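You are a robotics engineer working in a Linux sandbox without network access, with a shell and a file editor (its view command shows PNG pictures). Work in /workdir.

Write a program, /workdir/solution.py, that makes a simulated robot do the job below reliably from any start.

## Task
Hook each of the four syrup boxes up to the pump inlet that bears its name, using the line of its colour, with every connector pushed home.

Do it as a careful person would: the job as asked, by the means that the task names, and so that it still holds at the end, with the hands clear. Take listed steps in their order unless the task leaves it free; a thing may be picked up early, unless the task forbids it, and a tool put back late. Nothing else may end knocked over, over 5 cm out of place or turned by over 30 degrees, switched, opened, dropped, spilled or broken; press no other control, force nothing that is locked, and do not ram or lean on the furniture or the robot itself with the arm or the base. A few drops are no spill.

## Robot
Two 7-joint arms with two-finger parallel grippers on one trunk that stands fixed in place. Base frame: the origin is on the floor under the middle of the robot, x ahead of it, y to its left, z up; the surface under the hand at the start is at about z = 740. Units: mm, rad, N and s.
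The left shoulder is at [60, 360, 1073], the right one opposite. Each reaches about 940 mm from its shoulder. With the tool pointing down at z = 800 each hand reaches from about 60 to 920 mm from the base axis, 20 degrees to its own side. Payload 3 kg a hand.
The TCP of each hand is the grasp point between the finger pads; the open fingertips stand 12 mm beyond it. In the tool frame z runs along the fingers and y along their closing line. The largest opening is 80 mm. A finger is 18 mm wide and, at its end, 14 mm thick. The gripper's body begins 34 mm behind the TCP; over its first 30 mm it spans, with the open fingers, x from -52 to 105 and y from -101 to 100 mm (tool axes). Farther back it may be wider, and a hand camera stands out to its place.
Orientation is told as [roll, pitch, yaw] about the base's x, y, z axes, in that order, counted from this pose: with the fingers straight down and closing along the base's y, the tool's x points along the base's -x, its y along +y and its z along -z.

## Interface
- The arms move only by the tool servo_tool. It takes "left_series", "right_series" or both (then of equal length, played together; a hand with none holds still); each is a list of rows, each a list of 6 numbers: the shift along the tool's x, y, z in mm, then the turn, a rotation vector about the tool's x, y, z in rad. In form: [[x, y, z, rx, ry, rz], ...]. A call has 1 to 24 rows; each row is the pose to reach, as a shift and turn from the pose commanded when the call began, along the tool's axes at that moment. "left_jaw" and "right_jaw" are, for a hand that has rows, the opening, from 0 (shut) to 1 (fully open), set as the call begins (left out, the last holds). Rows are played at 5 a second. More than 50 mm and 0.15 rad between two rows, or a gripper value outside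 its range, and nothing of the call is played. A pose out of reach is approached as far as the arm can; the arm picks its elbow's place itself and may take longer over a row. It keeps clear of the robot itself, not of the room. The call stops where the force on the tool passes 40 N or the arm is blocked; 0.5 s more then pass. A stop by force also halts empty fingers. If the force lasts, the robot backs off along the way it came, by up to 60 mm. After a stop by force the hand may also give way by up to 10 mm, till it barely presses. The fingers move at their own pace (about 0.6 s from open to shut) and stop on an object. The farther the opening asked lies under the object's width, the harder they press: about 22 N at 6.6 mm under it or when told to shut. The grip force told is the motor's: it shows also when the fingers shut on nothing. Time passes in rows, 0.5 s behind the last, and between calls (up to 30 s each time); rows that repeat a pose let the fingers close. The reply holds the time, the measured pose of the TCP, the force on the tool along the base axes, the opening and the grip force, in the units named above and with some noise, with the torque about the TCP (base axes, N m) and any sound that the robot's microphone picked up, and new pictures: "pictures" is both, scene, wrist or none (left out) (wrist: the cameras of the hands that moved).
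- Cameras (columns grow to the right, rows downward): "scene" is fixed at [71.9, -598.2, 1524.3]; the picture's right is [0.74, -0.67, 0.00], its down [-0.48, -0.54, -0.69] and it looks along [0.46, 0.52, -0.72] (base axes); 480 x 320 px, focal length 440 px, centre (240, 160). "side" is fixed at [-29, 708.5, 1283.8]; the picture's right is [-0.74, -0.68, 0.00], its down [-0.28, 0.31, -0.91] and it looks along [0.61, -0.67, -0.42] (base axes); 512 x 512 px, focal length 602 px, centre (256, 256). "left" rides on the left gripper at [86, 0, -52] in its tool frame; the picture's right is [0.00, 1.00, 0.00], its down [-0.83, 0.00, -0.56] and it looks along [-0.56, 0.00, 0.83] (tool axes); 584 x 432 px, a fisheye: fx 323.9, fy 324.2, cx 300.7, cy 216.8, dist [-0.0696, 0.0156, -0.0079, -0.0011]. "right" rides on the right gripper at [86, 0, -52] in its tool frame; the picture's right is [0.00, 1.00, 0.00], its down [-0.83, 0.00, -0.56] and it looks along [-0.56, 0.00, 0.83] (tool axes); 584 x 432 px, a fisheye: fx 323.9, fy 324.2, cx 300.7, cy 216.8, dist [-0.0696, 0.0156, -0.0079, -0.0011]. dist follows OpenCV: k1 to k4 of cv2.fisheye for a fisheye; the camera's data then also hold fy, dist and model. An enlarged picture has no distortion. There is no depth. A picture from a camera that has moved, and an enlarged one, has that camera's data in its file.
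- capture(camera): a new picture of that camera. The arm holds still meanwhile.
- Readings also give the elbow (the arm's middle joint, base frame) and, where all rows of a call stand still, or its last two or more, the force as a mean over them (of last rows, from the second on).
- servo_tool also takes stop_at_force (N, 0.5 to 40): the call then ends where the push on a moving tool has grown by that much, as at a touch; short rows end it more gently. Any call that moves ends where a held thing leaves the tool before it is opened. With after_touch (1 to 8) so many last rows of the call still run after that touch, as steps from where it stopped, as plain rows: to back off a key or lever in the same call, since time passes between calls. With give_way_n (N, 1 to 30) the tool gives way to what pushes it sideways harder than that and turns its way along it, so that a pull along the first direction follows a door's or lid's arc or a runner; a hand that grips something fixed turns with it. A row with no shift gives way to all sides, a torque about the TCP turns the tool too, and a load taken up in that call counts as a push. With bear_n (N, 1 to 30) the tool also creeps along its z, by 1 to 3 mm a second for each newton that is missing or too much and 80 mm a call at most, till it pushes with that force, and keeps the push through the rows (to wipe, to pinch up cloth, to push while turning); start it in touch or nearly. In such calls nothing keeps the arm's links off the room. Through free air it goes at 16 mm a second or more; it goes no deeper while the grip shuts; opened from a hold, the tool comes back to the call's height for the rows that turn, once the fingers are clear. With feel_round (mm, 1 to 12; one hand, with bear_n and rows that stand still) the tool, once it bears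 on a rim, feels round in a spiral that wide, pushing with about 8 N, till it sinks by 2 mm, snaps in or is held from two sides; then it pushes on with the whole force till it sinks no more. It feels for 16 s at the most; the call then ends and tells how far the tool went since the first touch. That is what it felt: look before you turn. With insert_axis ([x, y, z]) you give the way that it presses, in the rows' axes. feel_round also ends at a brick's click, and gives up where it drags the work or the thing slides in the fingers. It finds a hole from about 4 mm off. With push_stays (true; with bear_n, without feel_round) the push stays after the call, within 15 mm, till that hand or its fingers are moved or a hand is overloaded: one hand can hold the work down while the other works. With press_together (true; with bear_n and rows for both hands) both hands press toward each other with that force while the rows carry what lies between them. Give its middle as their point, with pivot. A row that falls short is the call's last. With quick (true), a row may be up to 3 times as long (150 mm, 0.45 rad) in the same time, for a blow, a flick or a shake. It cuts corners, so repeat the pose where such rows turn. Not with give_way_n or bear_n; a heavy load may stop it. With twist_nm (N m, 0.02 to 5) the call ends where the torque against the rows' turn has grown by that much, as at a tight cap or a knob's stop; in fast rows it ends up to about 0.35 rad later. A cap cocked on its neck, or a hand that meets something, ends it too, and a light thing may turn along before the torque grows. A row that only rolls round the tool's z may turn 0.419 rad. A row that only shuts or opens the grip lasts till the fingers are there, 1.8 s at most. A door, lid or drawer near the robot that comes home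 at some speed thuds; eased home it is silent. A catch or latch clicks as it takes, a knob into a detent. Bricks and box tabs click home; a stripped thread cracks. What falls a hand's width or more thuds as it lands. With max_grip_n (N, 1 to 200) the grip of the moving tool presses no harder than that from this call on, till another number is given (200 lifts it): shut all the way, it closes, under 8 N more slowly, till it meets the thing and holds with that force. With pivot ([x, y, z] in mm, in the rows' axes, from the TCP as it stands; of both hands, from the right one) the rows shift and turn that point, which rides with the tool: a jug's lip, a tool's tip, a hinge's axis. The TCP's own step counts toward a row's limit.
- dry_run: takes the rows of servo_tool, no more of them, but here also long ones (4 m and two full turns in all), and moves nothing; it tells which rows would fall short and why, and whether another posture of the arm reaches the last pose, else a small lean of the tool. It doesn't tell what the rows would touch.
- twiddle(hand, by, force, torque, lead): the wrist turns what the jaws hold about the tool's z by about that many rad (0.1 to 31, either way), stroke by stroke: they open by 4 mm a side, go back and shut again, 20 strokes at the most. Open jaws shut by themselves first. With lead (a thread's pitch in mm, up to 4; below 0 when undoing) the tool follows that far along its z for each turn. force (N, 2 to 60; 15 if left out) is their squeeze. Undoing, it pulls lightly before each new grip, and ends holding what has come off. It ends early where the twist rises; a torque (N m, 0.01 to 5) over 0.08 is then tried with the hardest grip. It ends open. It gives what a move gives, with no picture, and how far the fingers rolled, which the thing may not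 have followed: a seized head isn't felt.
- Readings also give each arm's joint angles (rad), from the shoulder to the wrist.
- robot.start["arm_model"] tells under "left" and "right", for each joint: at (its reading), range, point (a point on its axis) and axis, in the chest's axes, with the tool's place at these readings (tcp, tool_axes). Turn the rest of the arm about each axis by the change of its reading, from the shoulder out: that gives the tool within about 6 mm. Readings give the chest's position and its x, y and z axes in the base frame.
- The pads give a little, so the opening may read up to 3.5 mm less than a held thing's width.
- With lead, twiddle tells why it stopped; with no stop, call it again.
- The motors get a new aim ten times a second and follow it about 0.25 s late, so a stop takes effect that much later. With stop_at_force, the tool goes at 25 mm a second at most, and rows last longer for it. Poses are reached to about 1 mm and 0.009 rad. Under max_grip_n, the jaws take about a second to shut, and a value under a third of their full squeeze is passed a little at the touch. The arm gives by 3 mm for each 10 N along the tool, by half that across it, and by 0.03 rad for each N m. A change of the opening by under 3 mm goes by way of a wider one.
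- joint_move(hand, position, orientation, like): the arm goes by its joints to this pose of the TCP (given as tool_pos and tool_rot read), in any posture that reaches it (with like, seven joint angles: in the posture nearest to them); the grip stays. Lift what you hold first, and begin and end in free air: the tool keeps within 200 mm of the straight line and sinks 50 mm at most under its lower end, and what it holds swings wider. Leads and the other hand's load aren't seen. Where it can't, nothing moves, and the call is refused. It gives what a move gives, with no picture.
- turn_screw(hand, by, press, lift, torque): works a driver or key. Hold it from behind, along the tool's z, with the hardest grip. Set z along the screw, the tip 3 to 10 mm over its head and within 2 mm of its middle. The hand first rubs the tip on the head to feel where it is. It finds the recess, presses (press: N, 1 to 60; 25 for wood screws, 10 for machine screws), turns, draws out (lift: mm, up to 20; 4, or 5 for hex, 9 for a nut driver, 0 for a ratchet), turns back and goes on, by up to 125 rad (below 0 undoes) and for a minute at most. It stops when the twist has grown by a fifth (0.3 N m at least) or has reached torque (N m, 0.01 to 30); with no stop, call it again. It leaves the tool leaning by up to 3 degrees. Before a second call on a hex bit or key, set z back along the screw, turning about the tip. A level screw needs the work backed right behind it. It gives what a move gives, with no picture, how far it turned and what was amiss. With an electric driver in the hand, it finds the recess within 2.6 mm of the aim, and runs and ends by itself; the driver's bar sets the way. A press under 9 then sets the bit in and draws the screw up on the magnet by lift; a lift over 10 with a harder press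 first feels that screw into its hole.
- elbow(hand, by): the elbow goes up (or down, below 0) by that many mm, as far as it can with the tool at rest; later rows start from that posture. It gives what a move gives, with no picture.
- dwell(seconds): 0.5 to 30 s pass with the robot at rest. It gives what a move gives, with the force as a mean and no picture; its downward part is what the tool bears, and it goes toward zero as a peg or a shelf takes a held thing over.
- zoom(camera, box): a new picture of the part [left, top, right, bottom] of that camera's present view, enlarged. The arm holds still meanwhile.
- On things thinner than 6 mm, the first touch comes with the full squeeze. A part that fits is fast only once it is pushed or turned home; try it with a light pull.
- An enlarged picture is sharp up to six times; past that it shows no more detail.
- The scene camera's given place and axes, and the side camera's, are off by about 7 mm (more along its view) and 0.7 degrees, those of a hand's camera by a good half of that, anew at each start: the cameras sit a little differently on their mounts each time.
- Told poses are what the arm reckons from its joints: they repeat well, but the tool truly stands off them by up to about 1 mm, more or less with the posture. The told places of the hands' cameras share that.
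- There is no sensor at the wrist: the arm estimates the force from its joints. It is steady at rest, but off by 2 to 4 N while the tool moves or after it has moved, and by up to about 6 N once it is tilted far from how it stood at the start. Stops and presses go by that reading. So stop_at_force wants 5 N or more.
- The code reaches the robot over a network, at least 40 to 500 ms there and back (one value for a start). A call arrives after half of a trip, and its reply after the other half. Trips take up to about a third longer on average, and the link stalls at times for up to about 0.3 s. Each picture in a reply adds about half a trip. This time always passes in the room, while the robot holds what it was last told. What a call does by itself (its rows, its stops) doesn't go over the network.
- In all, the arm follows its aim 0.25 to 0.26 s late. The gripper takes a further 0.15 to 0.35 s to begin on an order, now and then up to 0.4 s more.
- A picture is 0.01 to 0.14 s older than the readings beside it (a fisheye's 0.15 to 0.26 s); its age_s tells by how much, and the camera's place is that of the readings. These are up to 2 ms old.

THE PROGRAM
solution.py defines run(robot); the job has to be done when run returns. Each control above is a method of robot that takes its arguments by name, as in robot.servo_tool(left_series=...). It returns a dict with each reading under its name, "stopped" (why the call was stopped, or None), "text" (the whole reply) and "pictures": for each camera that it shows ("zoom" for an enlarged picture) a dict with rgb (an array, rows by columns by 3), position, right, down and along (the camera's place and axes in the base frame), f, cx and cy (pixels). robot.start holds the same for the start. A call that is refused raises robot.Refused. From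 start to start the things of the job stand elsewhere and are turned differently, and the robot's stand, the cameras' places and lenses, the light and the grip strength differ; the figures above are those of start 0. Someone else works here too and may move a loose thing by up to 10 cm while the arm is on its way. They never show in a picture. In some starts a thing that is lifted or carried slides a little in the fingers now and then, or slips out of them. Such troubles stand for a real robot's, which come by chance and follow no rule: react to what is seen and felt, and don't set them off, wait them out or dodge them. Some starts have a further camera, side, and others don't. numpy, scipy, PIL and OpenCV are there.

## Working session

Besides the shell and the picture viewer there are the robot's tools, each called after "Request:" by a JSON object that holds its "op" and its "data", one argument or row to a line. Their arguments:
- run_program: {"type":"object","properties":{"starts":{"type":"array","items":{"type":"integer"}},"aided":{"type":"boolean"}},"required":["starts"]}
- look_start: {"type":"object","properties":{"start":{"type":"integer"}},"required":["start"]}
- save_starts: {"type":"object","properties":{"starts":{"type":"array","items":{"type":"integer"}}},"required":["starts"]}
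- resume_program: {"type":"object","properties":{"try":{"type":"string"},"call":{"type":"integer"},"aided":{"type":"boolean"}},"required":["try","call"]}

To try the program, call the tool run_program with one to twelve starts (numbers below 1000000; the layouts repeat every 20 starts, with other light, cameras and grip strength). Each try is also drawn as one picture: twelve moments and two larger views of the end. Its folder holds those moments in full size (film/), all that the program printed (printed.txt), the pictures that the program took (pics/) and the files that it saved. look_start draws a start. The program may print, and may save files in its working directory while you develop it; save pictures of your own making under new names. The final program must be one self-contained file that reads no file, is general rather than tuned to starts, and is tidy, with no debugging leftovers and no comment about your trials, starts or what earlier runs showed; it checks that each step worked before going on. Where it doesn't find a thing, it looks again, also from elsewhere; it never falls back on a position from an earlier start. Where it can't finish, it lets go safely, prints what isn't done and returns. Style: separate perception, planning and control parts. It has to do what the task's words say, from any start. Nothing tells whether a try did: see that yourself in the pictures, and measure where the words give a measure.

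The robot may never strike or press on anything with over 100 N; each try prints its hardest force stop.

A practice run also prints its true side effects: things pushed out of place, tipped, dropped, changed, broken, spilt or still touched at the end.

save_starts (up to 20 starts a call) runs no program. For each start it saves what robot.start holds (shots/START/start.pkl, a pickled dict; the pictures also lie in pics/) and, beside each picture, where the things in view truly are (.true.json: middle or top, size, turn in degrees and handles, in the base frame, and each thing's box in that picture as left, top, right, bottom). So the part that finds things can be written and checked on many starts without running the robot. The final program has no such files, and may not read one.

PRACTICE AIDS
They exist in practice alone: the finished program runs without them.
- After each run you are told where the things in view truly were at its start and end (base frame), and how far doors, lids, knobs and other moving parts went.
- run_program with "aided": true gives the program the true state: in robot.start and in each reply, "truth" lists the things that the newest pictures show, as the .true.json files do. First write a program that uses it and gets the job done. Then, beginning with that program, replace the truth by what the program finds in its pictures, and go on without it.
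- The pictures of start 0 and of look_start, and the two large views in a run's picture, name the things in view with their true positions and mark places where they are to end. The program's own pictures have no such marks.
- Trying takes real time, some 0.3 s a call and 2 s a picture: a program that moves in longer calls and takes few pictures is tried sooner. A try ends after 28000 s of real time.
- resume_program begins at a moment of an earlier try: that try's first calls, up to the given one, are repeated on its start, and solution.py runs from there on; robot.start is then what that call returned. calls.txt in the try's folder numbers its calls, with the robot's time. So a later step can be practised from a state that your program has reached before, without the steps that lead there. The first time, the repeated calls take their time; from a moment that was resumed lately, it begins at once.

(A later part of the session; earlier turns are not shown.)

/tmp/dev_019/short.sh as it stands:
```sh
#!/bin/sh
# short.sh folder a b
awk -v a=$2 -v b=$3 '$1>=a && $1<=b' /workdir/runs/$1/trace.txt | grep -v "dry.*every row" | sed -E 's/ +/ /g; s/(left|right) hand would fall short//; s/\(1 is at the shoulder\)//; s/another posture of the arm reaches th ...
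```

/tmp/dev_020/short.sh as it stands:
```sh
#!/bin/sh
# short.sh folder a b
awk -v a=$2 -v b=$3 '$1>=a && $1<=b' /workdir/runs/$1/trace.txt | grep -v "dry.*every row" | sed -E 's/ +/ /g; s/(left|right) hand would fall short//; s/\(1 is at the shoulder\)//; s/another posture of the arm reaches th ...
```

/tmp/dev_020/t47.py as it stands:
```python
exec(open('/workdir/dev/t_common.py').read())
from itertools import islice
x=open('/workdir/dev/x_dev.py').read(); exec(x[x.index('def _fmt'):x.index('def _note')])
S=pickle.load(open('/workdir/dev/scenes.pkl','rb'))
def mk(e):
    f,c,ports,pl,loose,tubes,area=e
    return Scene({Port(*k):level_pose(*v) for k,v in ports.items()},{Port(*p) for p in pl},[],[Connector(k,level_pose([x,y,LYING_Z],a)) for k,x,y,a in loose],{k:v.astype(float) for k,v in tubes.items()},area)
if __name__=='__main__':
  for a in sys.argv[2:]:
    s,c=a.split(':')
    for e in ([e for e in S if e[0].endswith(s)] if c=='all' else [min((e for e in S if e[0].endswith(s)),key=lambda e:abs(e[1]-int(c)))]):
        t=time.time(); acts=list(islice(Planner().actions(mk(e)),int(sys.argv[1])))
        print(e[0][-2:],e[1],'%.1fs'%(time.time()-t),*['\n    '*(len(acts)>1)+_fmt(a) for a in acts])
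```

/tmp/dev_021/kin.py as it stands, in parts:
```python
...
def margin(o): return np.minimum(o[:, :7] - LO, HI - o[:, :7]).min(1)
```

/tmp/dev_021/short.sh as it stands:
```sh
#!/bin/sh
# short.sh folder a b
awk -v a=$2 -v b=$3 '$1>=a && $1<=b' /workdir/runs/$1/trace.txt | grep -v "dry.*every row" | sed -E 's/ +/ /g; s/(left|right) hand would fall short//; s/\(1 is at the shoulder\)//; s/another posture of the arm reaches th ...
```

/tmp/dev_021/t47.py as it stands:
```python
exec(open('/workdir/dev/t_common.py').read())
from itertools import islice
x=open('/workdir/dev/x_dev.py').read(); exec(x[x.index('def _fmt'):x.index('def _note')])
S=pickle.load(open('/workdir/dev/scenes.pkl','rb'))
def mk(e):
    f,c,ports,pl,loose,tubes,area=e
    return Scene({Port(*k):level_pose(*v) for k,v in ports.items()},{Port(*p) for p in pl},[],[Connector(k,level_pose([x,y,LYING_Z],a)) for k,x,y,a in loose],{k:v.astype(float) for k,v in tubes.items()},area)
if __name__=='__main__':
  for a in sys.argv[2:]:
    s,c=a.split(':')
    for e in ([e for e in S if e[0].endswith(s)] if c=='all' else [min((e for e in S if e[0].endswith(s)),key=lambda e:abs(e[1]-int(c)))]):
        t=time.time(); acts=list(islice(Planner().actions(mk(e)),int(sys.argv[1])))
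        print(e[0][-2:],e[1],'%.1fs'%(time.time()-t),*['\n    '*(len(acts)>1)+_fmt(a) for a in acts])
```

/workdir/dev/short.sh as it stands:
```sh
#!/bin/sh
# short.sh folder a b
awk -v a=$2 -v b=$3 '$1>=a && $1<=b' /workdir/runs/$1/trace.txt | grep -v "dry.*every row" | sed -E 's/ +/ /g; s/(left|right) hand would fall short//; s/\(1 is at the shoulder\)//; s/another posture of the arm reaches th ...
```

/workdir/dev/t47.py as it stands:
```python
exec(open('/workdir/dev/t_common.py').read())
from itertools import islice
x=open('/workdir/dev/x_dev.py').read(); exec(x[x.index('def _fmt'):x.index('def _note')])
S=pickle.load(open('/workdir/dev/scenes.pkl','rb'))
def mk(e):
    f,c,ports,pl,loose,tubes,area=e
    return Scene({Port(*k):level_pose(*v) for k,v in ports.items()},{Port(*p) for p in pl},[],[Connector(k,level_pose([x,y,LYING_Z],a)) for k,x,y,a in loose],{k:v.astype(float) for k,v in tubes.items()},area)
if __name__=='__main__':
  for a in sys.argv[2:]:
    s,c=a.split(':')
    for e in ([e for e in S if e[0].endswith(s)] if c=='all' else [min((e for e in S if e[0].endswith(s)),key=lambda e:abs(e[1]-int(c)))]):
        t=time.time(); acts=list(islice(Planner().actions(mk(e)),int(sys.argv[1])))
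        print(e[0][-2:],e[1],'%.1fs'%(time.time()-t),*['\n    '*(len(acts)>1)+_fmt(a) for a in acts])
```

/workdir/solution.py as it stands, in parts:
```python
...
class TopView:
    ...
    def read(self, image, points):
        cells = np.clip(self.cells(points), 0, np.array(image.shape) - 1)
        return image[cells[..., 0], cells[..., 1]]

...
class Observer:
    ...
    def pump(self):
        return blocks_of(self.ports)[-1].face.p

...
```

```bash
cd /workdir/dev; python3 t47.py 1 57:all 2>&1 | head -5; rm -rf /tmp/dev_028; mkdir /tmp/dev_028; cp p*.py x_dev.py /tmp/dev_028/; cp ../solution.py /tmp/solution_028.py
```

```text
(no output)
```

Request:
{"op": "run_program", "data": {
  "starts": [112,113,114,115,116,117,118,119,120,121,122,123]
}}

```text
start 112: the program ran to its end; ended at 1024 s after 461 calls; force stops 0; side effects: none; picture: runs/028_start112/film.png
truly, at the start (base frame, mm): orange syrup line middle [265.0, -138.0, 744.0]; orange connector middle [238.0, 155.0, 751.0], turned 5.0 degrees; orange connector middle [288.0, -433.0, 751.0], turned -175.0 degrees; red syrup line middle [329.0, -44.0, 744.0]; red connector middle [332.0, 251.0, 751.0], turned -1.0 degrees; red connector middle [323.0, -339.0, 751.0], turned 179.0 degrees; brown syrup line middle [390.0, -140.0, 745.0]; brown connector middle [407.0, 155.0, 755.0], turned -5.0 degrees; brown connector middle [377.0, -435.0, 751.0], turned 178.0 degrees; green syrup line middle [424.0, -27.0, 744.0]; green connector middle [381.0, 265.0, 751.0], turned 8.0 degrees; green connector middle [462.0, -320.0, 751.0], turned -172.0 degrees; lime syrup box middle [609.0, 154.0, 835.0], turned -86.0 degrees; tea syrup box middle [613.0, -434.0, 835.0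], turned -88.0 degrees; orange syrup box middle [603.0, -281.0, 835.0], turned -98.0 degrees; cola syrup box middle [574.0, 325.0, 835.0], turned -62.0 degrees
truly, at the end (base frame, mm): orange syrup line middle [370.0, -118.0, 763.0]; orange connector middle [520.0, 23.0, 790.0], turned -90.0 degrees; orange connector middle [504.0, -267.0, 790.0], turned -98.0 degrees; red syrup line middle [369.0, 88.0, 761.0]; red connector middle [486.0, 278.0, 790.0], turned -62.0 degrees; red connector middle [520.0, -37.0, 790.0], turned -90.0 degrees; brown syrup line middle [386.0, -262.0, 761.0]; brown connector middle [520.0, -97.0, 790.0], turned -90.0 degrees; brown connector middle [513.0, -437.0, 790.0], turned -88.0 degrees; green syrup line middle [380.0, -17.0, 758.0]; green connector middle [508.0, 147.0, 789.0], turned -86.0 degrees; green connector middle [520.0, -157.0, 790.0], turned -90.0 degrees; cola syrup box middle [574.0, 325.0, 835.0], turned -62.0 degrees; tea syrup box middle [613.0, -434.0, 835.0], turned -88.0 degrees; orange syrup box middle [603.0, -281.0, 835.0], turned -98.0 degrees; lime syrup box middle [609.0, 154.0, 835.0], turned -86.0 degrees

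start 113: the program ran to its end; ended at 980 s after 455 calls; force stops 0; side effects: none; picture: runs/028_start113/film.png
truly, at the start (base frame, mm): orange syrup line middle [372.0, -70.0, 744.0]; orange connector middle [350.0, 224.0, 751.0], turned 4.0 degrees; orange connector middle [390.0, -365.0, 751.0], turned -176.0 degrees; red syrup line middle [294.0, -29.0, 744.0]; red connector middle [285.0, 265.0, 751.0], turned 1.0 degrees; red connector middle [299.0, -324.0, 751.0], turned -179.0 degrees; brown syrup line middle [402.0, -63.0, 746.0]; brown connector middle [387.0, 231.0, 751.0], turned 4.0 degrees; brown connector middle [455.0, -348.0, 751.0], turned -152.0 degrees; green syrup line middle [384.0, 118.0, 747.0]; green connector middle [346.0, 407.0, 751.0], turned 12.0 degrees; green connector middle [462.0, -163.0, 751.0], turned -161.0 degrees; orange syrup box middle [603.0, -178.0, 835.0], turned -95.0 degrees; tea syrup box middle [614.0, -323.0, 835.0], turned -84.0 degrees; lime syrup box middle [599.0, 236.0, 835.0], turned -90.0 degrees; cola syrup box middle [618.0, 386.0, 835.0], turned -89.0 degrees
truly, at the end (base frame, mm): orange syrup line middle [370.0, -16.0, 762.0]; orange connector middle [520.0, 123.0, 790.0], turned -90.0 degrees; orange connector middle [503.0, -169.0, 790.0], turned -96.0 degrees; red syrup line middle [413.0, 176.0, 774.0]; red connector middle [521.0, 385.0, 790.0], turned -89.0 degrees; red connector middle [520.0, 63.0, 790.0], turned -90.0 degrees; brown syrup line middle [398.0, -138.0, 761.0]; brown connector middle [520.0, 3.0, 790.0], turned -90.0 degrees; brown connector middle [514.0, -333.0, 789.0], turned -85.0 degrees; green syrup line middle [374.0, 90.0, 758.0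]; green connector middle [499.0, 237.0, 790.0], turned -89.0 degrees; green connector middle [520.0, -57.0, 790.0], turned -90.0 degrees; cola syrup box middle [621.0, 387.0, 835.0], turned -89.0 degrees; tea syrup box middle [614.0, -323.0, 835.0], turned -84.0 degrees; lime syrup box middle [599.0, 236.0, 835.0], turned -90.0 degrees; orange syrup box middle [603.0, -178.0, 835.0], turned -95.0 degrees

start 114: the program ran to its end; ended at 1131 s after 457 calls; force stops 0; side effects: none; picture: runs/028_start114/film.png
truly, at the start (base frame, mm): orange syrup line middle [328.0, -70.0, 744.0]; orange connector middle [296.0, 223.0, 751.0], turned 6.0 degrees; orange connector middle [356.0, -364.0, 751.0], turned -174.0 degrees; red syrup line middle [353.0, 171.0, 744.0]; red connector middle [318.0, 464.0, 751.0], turned 6.0 degrees; red connector middle [384.0, -123.0, 751.0], turned -174.0 degrees; brown syrup line middle [508.0, -35.0, 744.0]; brown connector middle [427.0, 239.0, 751.0], turned 26.0 degrees; brown connector middle [505.0, -324.0, 751.0], turned -174.0 degrees; green syrup line middle [474.0, 117.0, 746.0]; green connector middle [451.0, 407.0, 751.0], turned 2.0 degrees; green connector middle [467.0, -176.0, 751.0], turned -175.0 degrees; orange syrup box middle [620.0, -171.0, 835.0], turned -94.0 degrees; tea syrup box middle [669.0, -323.0, 835.0], turned -93.0 degrees; lime syrup box middle [650.0, 240.0, 835.0], turned -87.0 degrees; cola syrup box middle [609.0, 433.0, 835.0], turned -68.0 degrees
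truly, at the end (base frame, mm): orange syrup line middle [411.0, -34.0, 764.0]; orange connector middle [570.0, 123.0, 790.0], turned -90.0 degrees; orange connector middle [521.0, -165.0, 790.0], turned -94.0 degrees; red syrup line middle [426.0, 175.0, 763.0]; red connector middle [517.0, 394.0, 790.0], turned -66.0 degrees; red connector middle [570.0, 63.0, 790.0], turned -90.0 degrees; brown syrup line middle [461.0, -109.0, 766.0]; brown connector middle [569.0, 3.0, 790.0], turned -89.0 degrees; brown connector middle [569.0, -318.0, 790.0], turned 87.0 degrees; green syrup line middle [427.0, 100.0, 759.0]; green connector middle [550.0, 235.0, 790.0], turned -86.0 degrees; green connector middle [570.0, -57.0, 790.0], turned -90.0 degrees; cola syrup box middle [609.0, 433.0, 835.0], turned -68.0 degrees; tea syrup box middle [669.0, -323.0, 835.0], turned -93.0 degrees; lime syrup box middle [650.0, 240.0, 835.0], turned -87.0 degrees; orange syrup box middle [620.0, -171.0, 835.0], turned -94.0 degrees

start 115: the program ran to its end; ended at 1007 s after 485 calls; force stops 0; side effects: none; picture: runs/028_start115/film.png
truly, at the start (base frame, mm): orange syrup line middle [442.0, 26.0, 745.0]; orange connector middle [373.0, 309.0, 751.0], turned 28.0 degrees; orange connector middle [478.0, -266.0, 751.0], turned -173.0 degrees; red syrup line middle [456.0, 158.0, 746.0]; red connector middle [421.0, 448.0, 751.0], turned 7.0 degrees; red connector middle [525.0, -127.0, 751.0], turned -166.0 degrees; brown syrup line middle [537.0, 54.0, 744.0]; brown connector middle [526.0, 349.0, 751.0], turned 2.0 degrees; brown connector middle [543.0, -241.0, 751.0], turned -178.0 degrees; green syrup line middle [597.0, 196.0, 744.0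]; green connector middle [613.0, 491.0, 751.0], turned -3.0 degrees; green connector middle [577.0, -98.0, 751.0], turned 177.0 degrees; lime syrup box middle [749.0, 305.0, 835.0], turned -81.0 degrees; orange syrup box middle [737.0, -140.0, 835.0], turned -83.0 degrees; tea syrup box middle [757.0, -303.0, 835.0], turned -99.0 degrees; cola syrup box middle [758.0, 471.0, 835.0], turned -80.0 degrees
truly, at the end (base frame, mm): orange syrup line middle [521.0, 9.0, 761.0]; orange connector middle [669.0, 173.0, 789.0], turned -90.0 degrees; orange connector middle [637.0, -151.0, 790.0], turned -84.0 degrees; red syrup line middle [532.0, 271.0, 762.0]; red connector middle [659.0, 454.0, 790.0], turned -80.0 degrees; red connector middle [670.0, 113.0, 789.0], turned -90.0 degrees; brown syrup line middle [532.0, -106.0, 760.0]; brown connector middle [670.0, 53.0, 790.0], turned -90.0 degrees; brown connector middle [658.0, -288.0, 790.0], turned -99.0 degrees; green syrup line middle [522.0, 148.0, 758.0]; green connector middle [649.0, 289.0, 789.0], turned -81.0 degrees; green connector middle [670.0, -7.0, 790.0], turned -90.0 degrees; lime syrup box middle [749.0, 305.0, 835.0], turned -81.0 degrees; tea syrup box middle [757.0, -303.0, 835.0], turned -99.0 degrees; cola syrup box middle [758.0, 471.0, 835.0], turned -80.0 degrees
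Trying again: the right hand was held up on its way.

start 116: the program ran to its end; ended at 1235 s after 544 calls; force stops 0; side effects: none; picture: runs/028_start116/film.png
truly, at the start (base frame, mm): orange syrup line middle [382.0, -174.0, 746.0]; orange connector middle [394.0, 115.0, 751.0], turned 6.0 degrees; orange connector middle [380.0, -464.0, 751.0], turned 179.0 degrees; red syrup line middle [413.0, -87.0, 747.0]; red connector middle [413.0, 205.0, 751.0], turned 6.0 degrees; red connector middle [423.0, -381.0, 751.0], turned 165.0 degrees; brown syrup line middle [545.0, 51.0, 744.0]; brown connector middle [536.0, 346.0, 751.0], turned 1.0 degrees; brown connector middle [549.0, -244.0, 751.0], turned -179.0 degrees; green syrup line middle [487.0, -36.0, 744.0]; green connector middle [462.0, 258.0, 751.0], turned 4.0 degrees; green connector middle [508.0, -331.0, 751.0], turned -175.0 degrees; lime syrup box middle [664.0, 143.0, 835.0], turned -79.0 degrees; cola syrup box middle [720.0, 298.0, 835.0], turned -90.0 degrees; orange syrup box middle [701.0, -268.0, 835.0], turned -86.0 degrees; tea syrup box middle [698.0, -419.0, 835.0], turned -81.0 degrees
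truly, at the end (base frame, mm): orange syrup line middle [480.0, -148.0, 762.0]; orange connector middle [620.0, 23.0, 790.0], turned -90.0 degrees; orange connector middle [601.0, -275.0, 790.0], turned -86.0 degrees; red syrup line middle [502.0, 97.0, 769.0]; red connector middle [620.0, 298.0, 790.0], turned -89.0 degrees; red connector middle [620.0, -37.0, 790.0], turned -111.0 degrees; brown syrup line middle [507.0, -224.0, 768.0]; brown connector middle [620.0, -97.0, 790.0], turned -90.0 degrees; brown connector middle [599.0, -435.0, 790.0], turned 99.0 degrees; green syrup line middle [454.0, -34.0, 756.0]; green connector middle [565.0, 123.0, 789.0], turned -79.0 degrees; green connector middle [620.0, -157.0, 790.0], turned -90.0 degrees; tea syrup box middle [698.0, -419.0, 835.0], turned -81.0 degrees; orange syrup box middle [701.0, -268.0, 835.0], turned -86.0 degrees; cola syrup box middle [720.0, 298.0, 835.0], turned -90.0 degrees; lime syrup box middle [664.0, 143.0, 835.0], turned -79.0 degrees
Trying again: the right hand lost its hold.

start 117: the program ran to its end; ended at 1258 s after 617 calls; force stops 0; side effects: none; picture: runs/028_start117/film.png
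truly, at the start (base frame, mm): orange syrup line middle [268.0, 108.0, 744.0]; orange connector middle [253.0, 402.0, 751.0], turned 3.0 degrees; orange connector middle [280.0, -187.0, 751.0], turned -177.0 degrees; red syrup line middle [338.0, -19.0, 744.0]; red connector middle [330.0, 276.0, 751.0], turned 1.0 degrees; red connector middle [342.0, -314.0, 751.0], turned -179.0 degrees; brown syrup line middle [376.0, 62.0, 744.0]; brown connector middle [366.0, 357.0, 751.0], turned 2.0 degrees; brown connector middle [383.0, -233.0, 751.0], turned -178.0 degrees; green syrup line middle [485.0, 143.0, 744.0]; green connector middle [482.0, 435.0, 751.0], turned -9.0 degrees; green connector middle [487.0, -151.0, 751.0], turned 180.0 degrees; orange syrup box middle [604.0, -126.0, 835.0], turned -89.0 degrees; tea syrup box middle [555.0, -275.0, 835.0], turned -91.0 degrees; lime syrup box middle [583.0, 293.0, 837.0], turned -102.0 degrees; cola syrup box middle [610.0, 475.0, 835.0], turned -76.0 degrees
truly, at the end (base frame, mm): orange syrup line middle [384.0, 20.0, 772.0]; orange connector middle [520.0, 173.0, 790.0], turned -89.0 degrees; orange connector middle [504.0, -127.0, 790.0], turned -89.0 degrees; red syrup line middle [403.0, 230.0, 771.0]; red connector middle [513.0, 451.0, 789.0], turned -77.0 degrees; red connector middle [520.0, 113.0, 790.0], turned -90.0 degrees; brown syrup line middle [384.0, -53.0, 765.0]; brown connector middle [520.0, 53.0, 790.0], turned -90.0 degrees; brown connector middle [455.0, -272.0, 790.0], turned -93.0 degrees; green syrup line middle [373.0, 157.0, 758.0]; green connector middle [485.0, 313.0, 790.0], turned -103.0 degrees; green connector middle [520.0, -7.0, 790.0], turned -90.0 degrees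; tea syrup box middle [556.0, -275.0, 835.0], turned -91.0 degrees; lime syrup box middle [584.0, 292.0, 835.0], turned -101.0 degrees; cola syrup box middle [611.0, 475.0, 835.0], turned -76.0 degrees; orange syrup box middle [604.0, -126.0, 835.0], turned -89.0 degrees
Trying again: the left hand was held up on its way.

start 118: the program ran to its end; ended at 913 s after 410 calls; force stops 0; side effects: none; picture: runs/028_start118/film.png
truly, at the start (base frame, mm): orange syrup line middle [354.0, 15.0, 744.0]; orange connector middle [373.0, 309.0, 751.0], turned -4.0 degrees; orange connector middle [330.0, -279.0, 751.0], turned 176.0 degrees; red syrup line middle [421.0, -111.0, 744.0]; red connector middle [421.0, 184.0, 751.0], turned 0.0 degrees; red connector middle [418.0, -406.0, 751.0], turned 180.0 degrees; brown syrup line middle [466.0, 31.0, 744.0]; brown connector middle [467.0, 326.0, 751.0], turned -1.0 degrees; brown connector middle [461.0, -264.0, 751.0], turned 179.0 degrees; green syrup line middle [507.0, -116.0, 744.0]; green connector middle [513.0, 179.0, 751.0], turned -2.0 degrees; green connector middle [497.0, -411.0, 751.0], turned 178.0 degrees; lime syrup box middle [671.0, 136.0, 835.0], turned -98.0 degrees; cola syrup box middle [697.0, 312.0, 835.0], turned -79.0 degrees; orange syrup box middle [690.0, -271.0, 835.0], turned -102.0 degrees; tea syrup box middle [695.0, -427.0, 835.0], turned -91.0 degrees
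truly, at the end (base frame, mm): orange syrup line middle [473.0, -119.0, 761.0]; orange connector middle [620.0, 23.0, 790.0], turned -89.0 degrees; orange connector middle [592.0, -250.0, 789.0], turned -103.0 degrees; red syrup line middle [499.0, 72.0, 770.0]; red connector middle [599.0, 292.0, 790.0], turned -78.0 degrees; red connector middle [620.0, -37.0, 790.0], turned -90.0 degrees; brown syrup line middle [499.0, -212.0, 762.0]; brown connector middle [620.0, -96.0, 790.0], turned -91.0 degrees; brown connector middle [595.0, -425.0, 790.0], turned -91.0 degrees; green syrup line middle [465.0, -3.0, 756.0]; green connector middle [571.0, 150.0, 789.0], turned -98.0 degrees; green connector middle [620.0, -157.0, 790.0], turned -90.0 degrees; tea syrup box middle [695.0, -427.0, 835.0], turned -91.0 degrees; cola syrup box middle [697.0, 312.0, 835.0], turned -79.0 degrees; orange syrup box middle [690.0, -271.0, 835.0], turned -102.0 degrees; lime syrup box middle [671.0, 136.0, 835.0], turned -98.0 degrees

start 119: the program ran to its end; ended at 1117 s after 500 calls; force stops 0; side effects: none; picture: runs/028_start119/film.png
truly, at the start (base frame, mm): orange syrup line middle [295.0, -174.0, 744.0]; orange connector middle [276.0, 120.0, 751.0], turned 3.0 degrees; orange connector middle [310.0, -469.0, 751.0], turned -177.0 degrees; red syrup line middle [347.0, -73.0, 744.0]; red connector middle [335.0, 222.0, 751.0], turned 2.0 degrees; red connector middle [356.0, -368.0, 751.0], turned -178.0 degrees; brown syrup line middle [453.0, 27.0, 744.0]; brown connector middle [465.0, 322.0, 751.0], turned -3.0 degrees; brown connector middle [436.0, -268.0, 751.0], turned 177.0 degrees; green syrup line middle [530.0, -15.0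, 744.0]; green connector middle [537.0, 280.0, 751.0], turned -2.0 degrees; green connector middle [518.0, -310.0, 751.0], turned 178.0 degrees; lime syrup box middle [644.0, 155.0, 835.0], turned -83.0 degrees; cola syrup box middle [654.0, 301.0, 835.0], turned -85.0 degrees; orange syrup box middle [639.0, -267.0, 835.0], turned -94.0 degrees; tea syrup box middle [662.0, -413.0, 835.0], turned -93.0 degrees
truly, at the end (base frame, mm): orange syrup line middle [413.0, -106.0, 762.0]; orange connector middle [570.0, 23.0, 790.0], turned -90.0 degrees; orange connector middle [539.0, -260.0, 790.0], turned -94.0 degrees; red syrup line middle [428.0, 115.0, 762.0]; red connector middle [554.0, 291.0, 790.0], turned -84.0 degrees; red connector middle [570.0, -37.0, 790.0], turned -90.0 degrees; brown syrup line middle [429.0, -245.0, 759.0]; brown connector middle [570.0, -97.0, 790.0], turned -90.0 degrees; brown connector middle [561.0, -408.0, 789.0], turned -93.0 degrees; green syrup line middle [419.0, -5.0, 758.0]; green connector middle [544.0, 142.0, 790.0], turned -82.0 degrees; green connector middle [570.0, -157.0, 790.0], turned -90.0 degrees; tea syrup box middle [662.0, -413.0, 835.0], turned -93.0 degrees; cola syrup box middle [654.0, 300.0, 835.0], turned -85.0 degrees; orange syrup box middle [639.0, -267.0, 835.0], turned -94.0 degrees; lime syrup box middle [644.0, 155.0, 835.0], turned -83.0 degrees
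Trying again: the left hand lost its hold.

start 120: the program ran to its end; ended at 1004 s after 388 calls; force stops 0; side effects: none; picture: runs/028_start120/film.png
truly, at the start (base frame, mm): orange syrup line middle [431.0, -97.0, 744.0]; orange connector middle [382.0, 194.0, 751.0], turned 10.0 degrees; orange connector middle [481.0, -388.0, 751.0], turned -171.0 degrees; red syrup line middle [490.0, 58.0, 747.0]; red connector middle [462.0, 351.0, 751.0], turned 1.0 degrees; red connector middle [542.0, -233.0, 755.0], turned -169.0 degrees; brown syrup line middle [515.0, -73.0, 744.0]; brown connector middle [493.0, 221.0, 751.0], turned 4.0 degrees; brown connector middle [532.0, -367.0, 751.0], turned -176.0 degrees; green syrup line middle [589.0, 107.0, 744.0]; green connector middle [603.0, 402.0, 751.0], turned -3.0 degrees; green connector middle [570.0, -187.0, 751.0], turned 177.0 degrees; orange syrup box middle [723.0, -213.0, 835.0], turned -91.0 degrees; tea syrup box middle [756.0, -361.0, 835.0], turned -88.0 degrees; lime syrup box middle [725.0, 187.0, 835.0], turned -80.0 degrees; cola syrup box middle [763.0, 360.0, 835.0], turned -88.0 degrees
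truly, at the end (base frame, mm): orange syrup line middle [514.0, -81.0, 763.0]; orange connector middle [670.0, 73.0, 790.0], turned -90.0 degrees; orange connector middle [626.0, -213.0, 790.0], turned -91.0 degrees; red syrup line middle [559.0, 136.0, 773.0]; red connector middle [663.0, 357.0, 790.0], turned -88.0 degrees; red connector middle [670.0, 13.0, 790.0], turned -90.0 degrees; brown syrup line middle [555.0, -156.0, 763.0]; brown connector middle [670.0, -47.0, 790.0], turned -91.0 degrees; brown connector middle [656.0, -364.0, 790.0], turned -90.0 degrees; green syrup line middle [514.0, 43.0, 757.0]; green connector middle [627.0, 170.0, 790.0], turned -80.0 degrees; green connector middle [670.0, -107.0, 790.0], turned -90.0 degrees; tea syrup box middle [756.0, -361.0, 835.0], turned -88.0 degrees; cola syrup box middle [763.0, 360.0, 835.0], turned -88.0 degrees; orange syrup box middle [726.0, -214.0, 835.0], turned -91.0 degrees; lime syrup box middle [725.0, 187.0, 835.0], turned -80.0 degrees

start 121: the program ran to its end; ended at 1199 s after 585 calls; force stops 0; side effects: none; picture: runs/028_start121/film.png
truly, at the start (base frame, mm): orange syrup line middle [262.0, 92.0, 744.0]; orange connector middle [241.0, 386.0, 751.0], turned 4.0 degrees; orange connector middle [279.0, -203.0, 751.0], turned -176.0 degrees; red syrup line middle [335.0, 9.0, 744.0]; red connector middle [332.0, 304.0, 751.0], turned 0.0 degrees; red connector middle [332.0, -287.0, 751.0], turned -180.0 degrees; brown syrup line middle [474.0, -42.0, 744.0]; brown connector middle [481.0, 253.0, 751.0], turned -4.0 degrees; brown connector middle [477.0, -338.0, 751.0], turned -178.0 degrees; green syrup line middle [456.0, 192.0,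 744.0]; green connector middle [468.0, 487.0, 751.0], turned -3.0 degrees; green connector middle [439.0, -102.0, 751.0], turned 177.0 degrees; orange syrup box middle [585.0, -125.0, 835.0], turned -100.0 degrees; cola syrup box middle [600.0, 437.0, 835.0], turned -91.0 degrees; tea syrup box middle [607.0, -301.0, 835.0], turned -114.0 degrees; lime syrup box middle [610.0, 291.0, 835.0], turned -94.0 degrees
truly, at the end (base frame, mm): orange syrup line middle [361.0, 48.0, 762.0]; orange connector middle [520.0, 173.0, 790.0], turned -90.0 degrees; orange connector middle [486.0, -109.0, 790.0], turned -100.0 degrees; red syrup line middle [388.0, 244.0, 764.0]; red connector middle [500.0, 439.0, 790.0], turned -91.0 degrees; red connector middle [520.0, 113.0, 790.0], turned -90.0 degrees; brown syrup line middle [400.0, -51.0, 762.0]; brown connector middle [520.0, 53.0, 790.0], turned -90.0 degrees; brown connector middle [516.0, -259.0, 790.0], turned -114.0 degrees; green syrup line middle [378.0, 148.0, 760.0]; green connector middle [510.0, 298.0, 790.0], turned -93.0 degrees; green connector middle [520.0, -7.0, 790.0], turned -90.0 degrees; cola syrup box middle [600.0, 437.0, 835.0], turned -91.0 degrees; tea syrup box middle [607.0, -301.0, 835.0], turned -114.0 degrees; lime syrup box middle [610.0, 291.0, 835.0], turned -94.0 degrees; orange syrup box middle [585.0, -125.0, 835.0], turned -100.0 degrees

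start 122: the program ran to its end; ended at 825 s after 378 calls; force stops 0; side effects: none; picture: runs/028_start122/film.png
truly, at the start (base frame, mm): orange syrup line middle [370.0, 41.0, 744.0]; orange connector middle [422.0, 331.0, 751.0], turned -10.0 degrees; orange connector middle [320.0, -250.0, 751.0], turned 170.0 degrees; red syrup line middle [369.0, -96.0, 746.0]; red connector middle [364.0, 199.0, 751.0], turned 0.0 degrees; red connector middle [366.0, -391.0, 751.0], turned -180.0 degrees; brown syrup line middle [446.0, -153.0, 746.0]; brown connector middle [431.0, 140.0, 751.0], turned 3.0 degrees; brown connector middle [468.0, -445.0, 751.0], turned -178.0 degrees; green syrup line middle [452.0, -109.0, 746.0]; green connector middle [502.0, 180.0, 751.0], turned -9.0 degrees; green connector middle [409.0, -399.0, 751.0], turned 171.0 degrees; lime syrup box middle [638.0, 164.0, 835.0], turned -88.0 degrees; cola syrup box middle [640.0, 309.0, 835.0], turned -83.0 degrees; tea syrup box middle [643.0, -469.0, 835.0], turned -124.0 degrees; orange syrup box middle [616.0, -266.0, 835.0], turned -103.0 degrees
truly, at the end (base frame, mm): orange syrup line middle [405.0, -113.0, 761.0]; orange connector middle [570.0, 23.0, 790.0], turned -90.0 degrees; orange connector middle [518.0, -244.0, 790.0], turned -103.0 degrees; red syrup line middle [421.0, 118.0, 763.0]; red connector middle [540.0, 297.0, 790.0], turned -82.0 degrees; red connector middle [570.0, -37.0, 790.0], turned -90.0 degrees; brown syrup line middle [462.0, -184.0, 764.0]; brown connector middle [570.0, -97.0, 790.0], turned -90.0 degrees; brown connector middle [560.0, -413.0, 790.0], turned -124.0 degrees; green syrup line middle [423.0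, 1.0, 758.0]; green connector middle [538.0, 161.0, 789.0], turned -88.0 degrees; green connector middle [570.0, -157.0, 790.0], turned -90.0 degrees; cola syrup box middle [640.0, 309.0, 835.0], turned -83.0 degrees; orange syrup box middle [616.0, -266.0, 835.0], turned -103.0 degrees; tea syrup box middle [643.0, -469.0, 835.0], turned -124.0 degrees; lime syrup box middle [638.0, 164.0, 835.0], turned -88.0 degrees

start 123: the program ran to its end; ended at 1004 s after 450 calls; force stops 0; side effects: none; picture: runs/028_start123/film.png
truly, at the start (base frame, mm): orange syrup line middle [376.0, 7.0, 744.0]; orange connector middle [364.0, 302.0, 751.0], turned 2.0 degrees; orange connector middle [384.0, -288.0, 751.0], turned -178.0 degrees; red syrup line middle [412.0, 179.0, 744.0]; red connector middle [392.0, 473.0, 751.0], turned 3.0 degrees; red connector middle [427.0, -116.0, 751.0], turned -177.0 degrees; brown syrup line middle [452.0, 49.0, 744.0]; brown connector middle [463.0, 344.0, 751.0], turned -3.0 degrees; brown connector middle [437.0, -246.0, 751.0], turned 177.0 degrees; green syrup line middle [514.0, -4.0, 744.0]; green connector middle [512.0, 291.0, 751.0], turned 0.0 degrees; green connector middle [511.0, -299.0, 751.0], turned 180.0 degrees; orange syrup box middle [680.0, -116.0, 835.0], turned -91.0 degrees; lime syrup box middle [680.0, 295.0, 835.0], turned -99.0 degrees; tea syrup box middle [659.0, -292.0, 835.0], turned -97.0 degrees; cola syrup box middle [700.0, 459.0, 835.0], turned -84.0 degrees
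truly, at the end (base frame, mm): orange syrup line middle [470.0, 28.0, 769.0]; orange connector middle [620.0, 173.0, 790.0], turned -90.0 degrees; orange connector middle [580.0, -114.0, 790.0], turned -91.0 degrees; red syrup line middle [500.0, 227.0, 773.0]; red connector middle [600.0, 448.0, 790.0], turned -83.0 degrees; red connector middle [619.0, 113.0, 789.0], turned -90.0 degrees; brown syrup line middle [485.0, -56.0, 764.0]; brown connector middle [620.0, 53.0, 790.0], turned -91.0 degrees; brown connector middle [560.0, -279.0, 789.0], turned -98.0 degrees; green syrup line middle [470.0, 154.0, 758.0]; green connector middle [582.0, 311.0, 790.0], turned -99.0 degrees; green connector middle [620.0, -7.0, 790.0], turned -90.0 degrees; tea syrup box middle [659.0, -292.0, 835.0], turned -97.0 degrees; lime syrup box middle [680.0, 295.0, 835.0], turned -99.0 degrees; cola syrup box middle [700.0, 459.0, 835.0], turned -84.0 degrees; orange syrup box middle [680.0, -116.0, 835.0], turned -91.0 degrees
```

```bash
cd /workdir/dev; ls ../runs/028_start112 | head -20; cmp ../solution.py /tmp/solution_028.py && echo same; cat > endcheck.py <<'EOF'
import sys, numpy as np
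# each row: start; pump ends (x y z)x4; then per box: box x y yaw, connector x y z
for row in sys.stdin.read().strip().split('\n'):
    s, pump, *boxes = row.split(';')
    P = np.array(pump.split(), float).reshape(4, 3); face = min((535, 585, 635, 685), key=lambda f: abs(f - 15 - P[0, 0]))
    out = list(face - 15 - P[:, 0]); side = list(np.diff(P[:, 1]) + 60)
    for b in boxes:
        x, y, yaw, cx, cy, cz = map(float, b.split()); a = np.radians(yaw + 90); d = np.array([x - cx, y - cy])
        out.append(d @ [np.cos(a), np.sin(a)] - 100); side.append(d @ [-np.sin(a), np.cos(a)])
    print(s, 'stands out', np.round(out, 1), 'aside max %.1f' % np.abs(side).max())
EOF
python3 endcheck.py <<'EOF'
112;520 23 790 520 -37 790 520 -97 790 520 -157 790;603 -281 -98 504 -267 790;574 325 -62 486 278 790;613 -434 -88 513 -437 790;609 154 -86 508 147 789
113;520 123 790 520 63 790 520 3 790 520 -57 790;603 -178 -95 503 -169 790;621 387 -89 521 385 790;614 -323 -84 514 -333 789;599 236 -90 499 237 790
114;570 123 790 570 63 790 569 3 790 570 -57 790;620 -171 -94 521 -165 790;609 433 -68 517 394 790;669 -323 -93 569 -318 790;650 240 -87 550 235 790
115;669 173 789 670 113 789 670 53 790 670 -7 790;737 -140 -83 637 -151 790;758 471 -80 659 454 790;757 -303 -99 658 -288 790;749 305 -81 649 289 789
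116;620 23 790 620 -37 790 620 -97 790 620 -157 790;701 -268 -86 601 -275 790;720 298 -90 620 298 790;698 -419 -81 599 -435 790;664 143 -79 565 123 789
117;520 173 790 520 113 790 520 53 790 520 -7 790;604 -126 -89 504 -127 790;611 475 -76 513 451 789;556 -275 -91 455 -272 790;584 292 -101 485 313 790
118;620 23 790 620 -37 790 620 -96 790 620 -157 790;690 -271 -102 592 -250 789;697 312 -79 599 292 790;695 -427 -91 595 -425 790;671 136 -98 571 150 789
119;570 23 790 570 -37 790 570 -97 790 570 -157 790;639 -267 -94 539 -260 790;654 300 -85 554 291 790;662 -413 -93 561 -408 789;644 155 -83 544 142 790
120;670 73 790 670 13 790 670 -47 790 670 -107 790;726 -214 -91 626 -213 790;763 360 -88 663 357 790;756 -361 -88 656 -364 790;725 187 -80 627 170 790
121;520 173 790 520 113 790 520 53 790 520 -7 790;585 -125 -100 486 -109 790;600 437 -91 500 439 790;607 -301 -114 516 -259 790;610 291 -94 510 298 790
122;570 23 790 570 -37 790 570 -97 790 570 -157 790;616 -266 -103 518 -244 790;640 309 -83 540 297 790;643 -469 -124 560 -413 790;638 164 -88 538 161 789
123;620 173 790 619 113 789 620 53 790 620 -7 790;680 -116 -91 580 -114 790;700 459 -84 600 448 790;659 -292 -97 560 -279 789;680 295 -99 582 311 790
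EOF
for s in 112 113 114 115 116 117 118 119 120 121 122 123; do echo "$s snaps $(grep -c 'HEARD.*snap' ../runs/028_start$s/trace.txt) pops $(grep -c 'HEARD.*pop' ../runs/028_start$s/trace.txt) thuds $(grep -c 'HEARD.*thud' ../runs/028_start$s/trace.txt) reseats $(grep -c ' reseat' ../runs/028_start$s/trace.txt) gaps $(grep -E '^ *[0-9]+ gap' ../runs/028_start$s/trace.txt | awk '{printf "%s ", $NF}')"; done; grep -E "(plug|shift|drag) SETBACK" ../runs/028_start*/trace.txt
```

```text
calls.txt
film
film.png
log.pkl
pics
printed.txt
solution.py
trace.txt
same
112 stands out [ 0.   0.   0.   0.  -0.  -0.2  0.   1.2] aside max 0.5
113 stands out [0.  0.  0.  0.  0.4 0.  0.5 0. ] aside max 1.0
114 stands out [ 0.   0.   1.   0.  -0.8 -0.1  0.1  0.1] aside max 1.7
115 stands out [1.  0.  0.  0.  0.6 0.4 0.1 1.3] aside max 1.3
116 stands out [0.  0.  0.  0.  0.2 0.  0.3 1. ] aside max 0.7
117 stands out [0.  0.  0.  0.  0.  0.9 1.  1.2] aside max 1.7
118 stands out [0.  0.  0.  0.  0.2 0.  0.  1. ] aside max 1.0
119 stands out [0.  0.  0.  0.  0.2 0.4 1.1 0.8] aside max 0.7
120 stands out [ 0.   0.   0.   0.   0.   0.   0.  -0.5] aside max 0.7
121 stands out [0.  0.  0.  0.  0.3 0.  0.2 0.2] aside max 1.4
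122 stands out [0.  0.  0.  0.  0.4 0.7 0.1 0. ] aside max 0.6
123 stands out [ 0.   1.   0.   0.   0.   0.6 -0.2 -0.7] aside max 0.8
112 snaps 8 pops 0 thuds 0 reseats 0 gaps 0.60 0.57 1.10 0.88 0.67 0.72 0.81 0.48 
113 snaps 8 pops 0 thuds 0 reseats 0 gaps 0.71 0.63 0.65 0.68 1.11 0.95 0.68 0.47 
114 snaps 8 pops 0 thuds 0 reseats 0 gaps 0.80 0.78 1.22 -0.11 0.86 0.55 0.56 0.76 
115 snaps 8 pops 0 thuds 0 reseats 0 gaps 1.01 0.89 1.24 0.40 0.44 0.87 0.67 1.02 
116 snaps 8 pops 0 thuds 0 reseats 0 gaps 0.33 0.45 0.41 0.87 0.68 0.87 0.73 0.59 
117 snaps 8 pops 0 thuds 0 reseats 0 gaps 0.41 0.33 0.80 0.45 1.04 0.62 0.80 0.78 
118 snaps 8 pops 0 thuds 0 reseats 0 gaps 0.96 0.49 0.81 1.00 0.76 1.70 0.50 0.65 
119 snaps 8 pops 0 thuds 0 reseats 0 gaps 0.86 0.30 0.34 0.79 1.01 0.56 0.94 0.95 
120 snaps 8 pops 0 thuds 0 reseats 0 gaps 1.05 0.61 0.75 0.57 0.66 0.71 0.35 0.68 
121 snaps 8 pops 0 thuds 0 reseats 0 gaps 0.72 0.51 0.16 0.62 0.62 0.56 0.89 0.71 
122 snaps 8 pops 0 thuds 0 reseats 0 gaps 0.67 0.63 0.87 0.35 0.38 1.06 0.83 0.60 
123 snaps 8 pops 0 thuds 0 reseats 0 gaps 0.84 0.69 0.51 0.59 0.89 0.85 0.67 0.69 
../runs/028_start115/trace.txt: 42 plug SETBACK the right hand was held up on its way
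../runs/028_start116/trace.txt: 79 shift SETBACK the right hand lost its hold
../runs/028_start117/trace.txt:433 shift SETBACK the left hand was held up on its way
../runs/028_start119/trace.txt:249 plug SETBACK the left hand lost its hold
```

View /workdir/runs/028_start116/film.png

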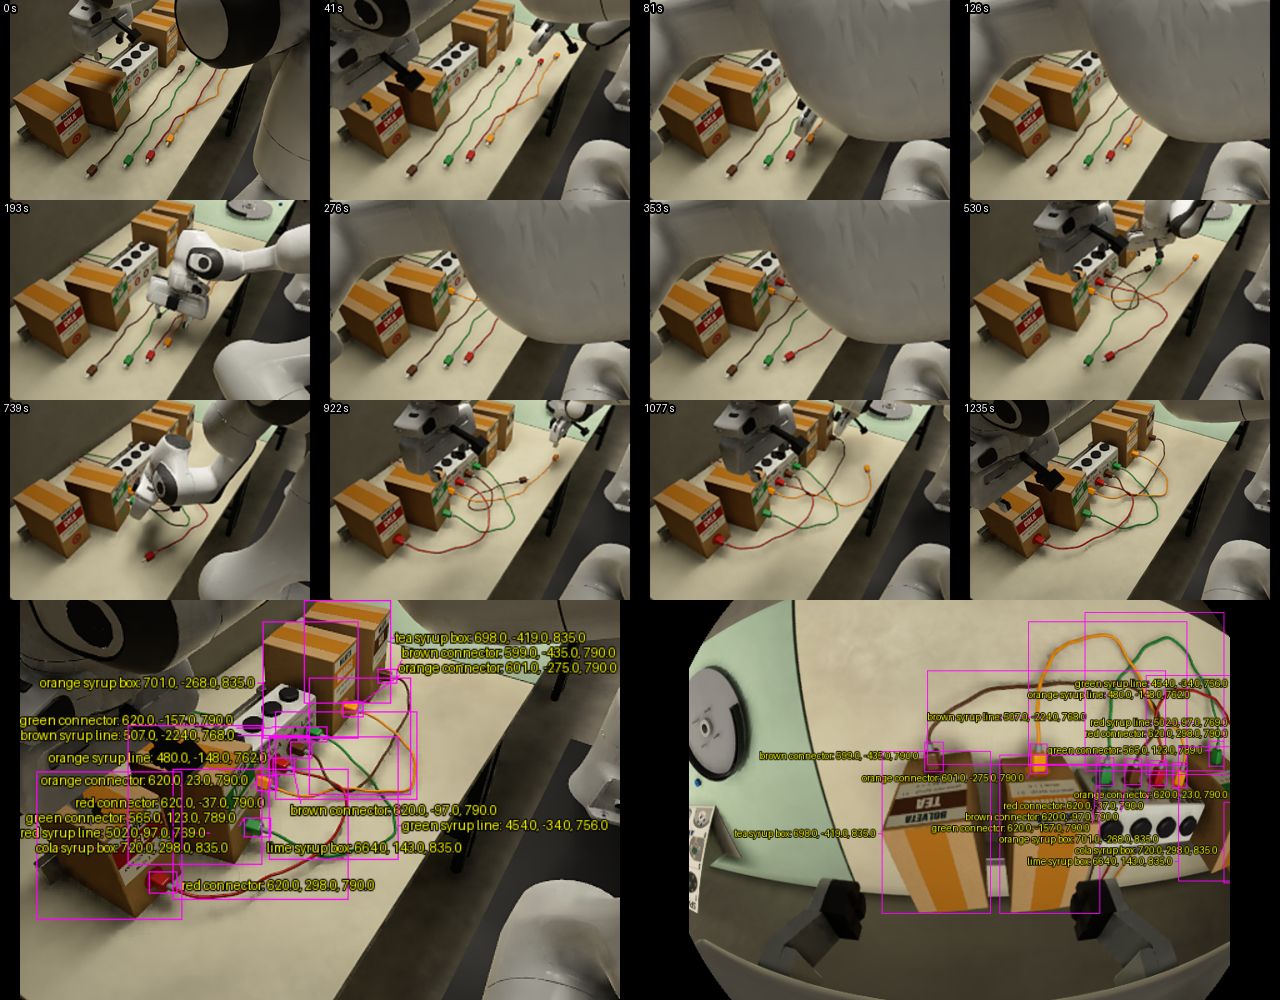

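```bash
cd /workdir/dev; ./short.sh 028_start115 35 47 170; echo; ./short.sh 028_start119 240 252 170; echo; ./short.sh 028_start117 428 436 170; echo;  ./short.sh 028_start116 74 80 170
```

```text
 35 choose -> [right Plug right pump:green at 578 -98 y-90 grasp y0 l31 cost 17 roll 0 easy 1 tube 2]
 36 servo r t62 n18 {'jaw': 1.0} p [ 579. -168.4 987.5] r [ 0.1 14.8 -90.1] F [ 0.7 1.1 -1.1] w 80.1 
 37 zoom {'camera': 'right', 'box': [217, 32, 377, 191]} 
 37 find_again -> Connector(green P(577.3 -98.8 751.0 y-93.5))
 39 servo r t65 n8 p [579. -69.6 985.9] r [ 0.2 -30.6 -93.9] F [-0.2 -2.1 0.4] w 80.1 
 40 servo r t72 n7 {'saf': 15.0} p [578.6 -69. 836.6] r [ -0.3 -31.2 -93.1] F [-1. -2. 0.6] w 80.1 
 41 zoom {'camera': 'right', 'box': [208, 88, 387, 267]} 
 41 hover -> P(577.6 -98.9 751.0 y-93.6)
 42 servo r t75 n2 {'saf': 12.0, 'jaw': 0.28} p [580. -65.4 791.3] r [ 0. -30.9 -93.8] F [ 0.7 -0.4 0. ] w 22.3 STOP row 2 
 42 take_by_collar SETBACK the right hand was held up on its way
 42 plug SETBACK the right hand was held up on its way
 44 servo r t84 n5 {'saf': 12.0} p [579.6 -64.3 985.2] r [ -0.1 -30.9 -93.7] F [-1.1 -3. 0.7] w 22.3 
 46 servo r t87 n2 {'saf': 12.0} p [ 579.4 -64.6 1044.9] r [ -0.1 -30.8 -93.7] F [ 0.3 -1.6 0.6] w 22.3 
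 47 joint r t90 n0 {'hand': 'right'} p [ 487.8 -218.4 1126.5] r [0.2 7.9 0.2] F [ 0.8 -2. 0.2] w 22.3 

240 servo l t537 n2 {'saf': 12.0, 'jaw': 0.28} p [367.7 90.5 786.5] r [ 0. -22.9 61.4] F [-1. 0.6 -0.9] w 21.8 
241 servo l t538 n1 {'saf': 12.0} p [367.7 91. 778.6] r [ 0. -22.9 61.4] F [-0.2 -0.1 0.5] w 21.8 
242 servo l t540 n3 {'saf': 8.0} p [367.7 90.4 760. ] r [ 0.1 -22.8 61.3] F [-0.9 -2.2 4.5] w 21.8 STOP row 3 
243 servo l t542 n3 {'jaw': 0.19} p [367.4 90.5 760.1] r [ -0.1 -23.3 61.4] F [-0.7 -0.5 3.8] w 15.2 
244 servo l t544 n6 {'saf': 8.0} p [371. 96.8 760. ] r [ -0.2 -23.1 61.4] F [-0.3 -2.6 5.7] w 14.8 
245 servo l t545 n3 {'jaw': 0.0} p [370.5 97.2 759.9] r [ -0.1 -23.1 61.3] F [-1.8 -1. 5.9] w 8.9 
245 take_by_collar -> P(-28.8 0.0 8.9 y180.0 p-23.0 r180)
247 servo l t551 n17 {'saf': 12.0} p [371.6 98.3 859.4] r [ -0.2 -23.2 61.4] F [-1.6 -0.7 -0.2] w 0.0 STOP row 3 : the held thing left the tool; the commanded pose is now
248 servo l t552 n3 {'jaw': 0.28} p [371.8 98.1 859.5] r [ -0.2 -23.2 61.4] F [-0.9 -0.7 -0.4] w 21.8 
249 servo l t554 n5 {'saf': 15.0} p [369. 93.4 889.3] r [ -0.2 -23.1 61.4] F [-0.8 1.8 -0.1] w 21.8 
249 plug SETBACK the left hand lost its hold
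251 servo l t559 n3 {'saf': 12.0} p [369.5 93.3 985.8] r [ -0.2 -23.1 61.4] F [-1.8 0.8 -0.7] w 21.8 

428 choose -> [left Shift left box:green at 509 429 y57 grasp y-70 l33 cost 329 goal 405 290 f-32 l33]
429 servo l t893 n10 {'jaw': 1.0} p [577.8 414.8 987.1] r [ 0.4 15.4 -12.9] F [ 0.3 -0.4 1. ] w 80.0 
430 zoom {'camera': 'left', 'box': [211, 27, 371, 186]} 
430 find_again -> Connector(green P(510.1 430.7 751.0 y59.7))
432 servo l t896 n8 p [500.5 432.4 984.9] r [ -0.1 -33.2 -10.1] F [-0.4 -0.1 0. ] w 80.0 
433 servo l t899 n7 {'saf': 15.0} p [500. 432.6 937. ] r [ 0.8 -33.3 -10.5] F [ 0.4 -1.4 2.4] w 79.8 STOP row 2 
433 hover SETBACK the left hand was held up on its way
433 shift SETBACK the left hand was held up on its way
435 servo l t901 n2 {'saf': 12.0} p [500. 433.1 984.2] r [ -0.2 -32.9 -10. ] F [-1.6 -1.7 -0.2] w 80.0 

 74 servo r t146 n1 {'saf': 12.0} p [390.2 130. 778.1] r [ 0.3 -10. 5.1] F [ 0.6 -0.2 -0.8] w 44.8 
 75 servo r t148 n6 {'saf': 7.0} p [389.8 129.7 769.1] r [ 0.3 -10. 5.1] F [-0.2 -0.7 -0.4] w 44.8 
 76 servo r t150 n3 {'jaw': 0.0} p [389.8 129.7 769.3] r [ 0.3 -10. 5.1] F [-0.7 -0.8 -0.4] w 30.8 
 78 servo r t154 n4 {'saf': 12.0} p [404.7 129. 799.8] r [ 0.3 -10. 2.5] F [-0.3 0.8 -1.7] w 0.0 STOP row 2 : the held thing left the tool; the commanded pose is now the 
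 79 servo r t155 n3 {'jaw': 0.56} p [404.6 129. 799.9] r [ 0.3 -10. 2.5] F [ 0. 1.3 -1.3] w 45.2 
 79 shift SETBACK the right hand lost its hold
```

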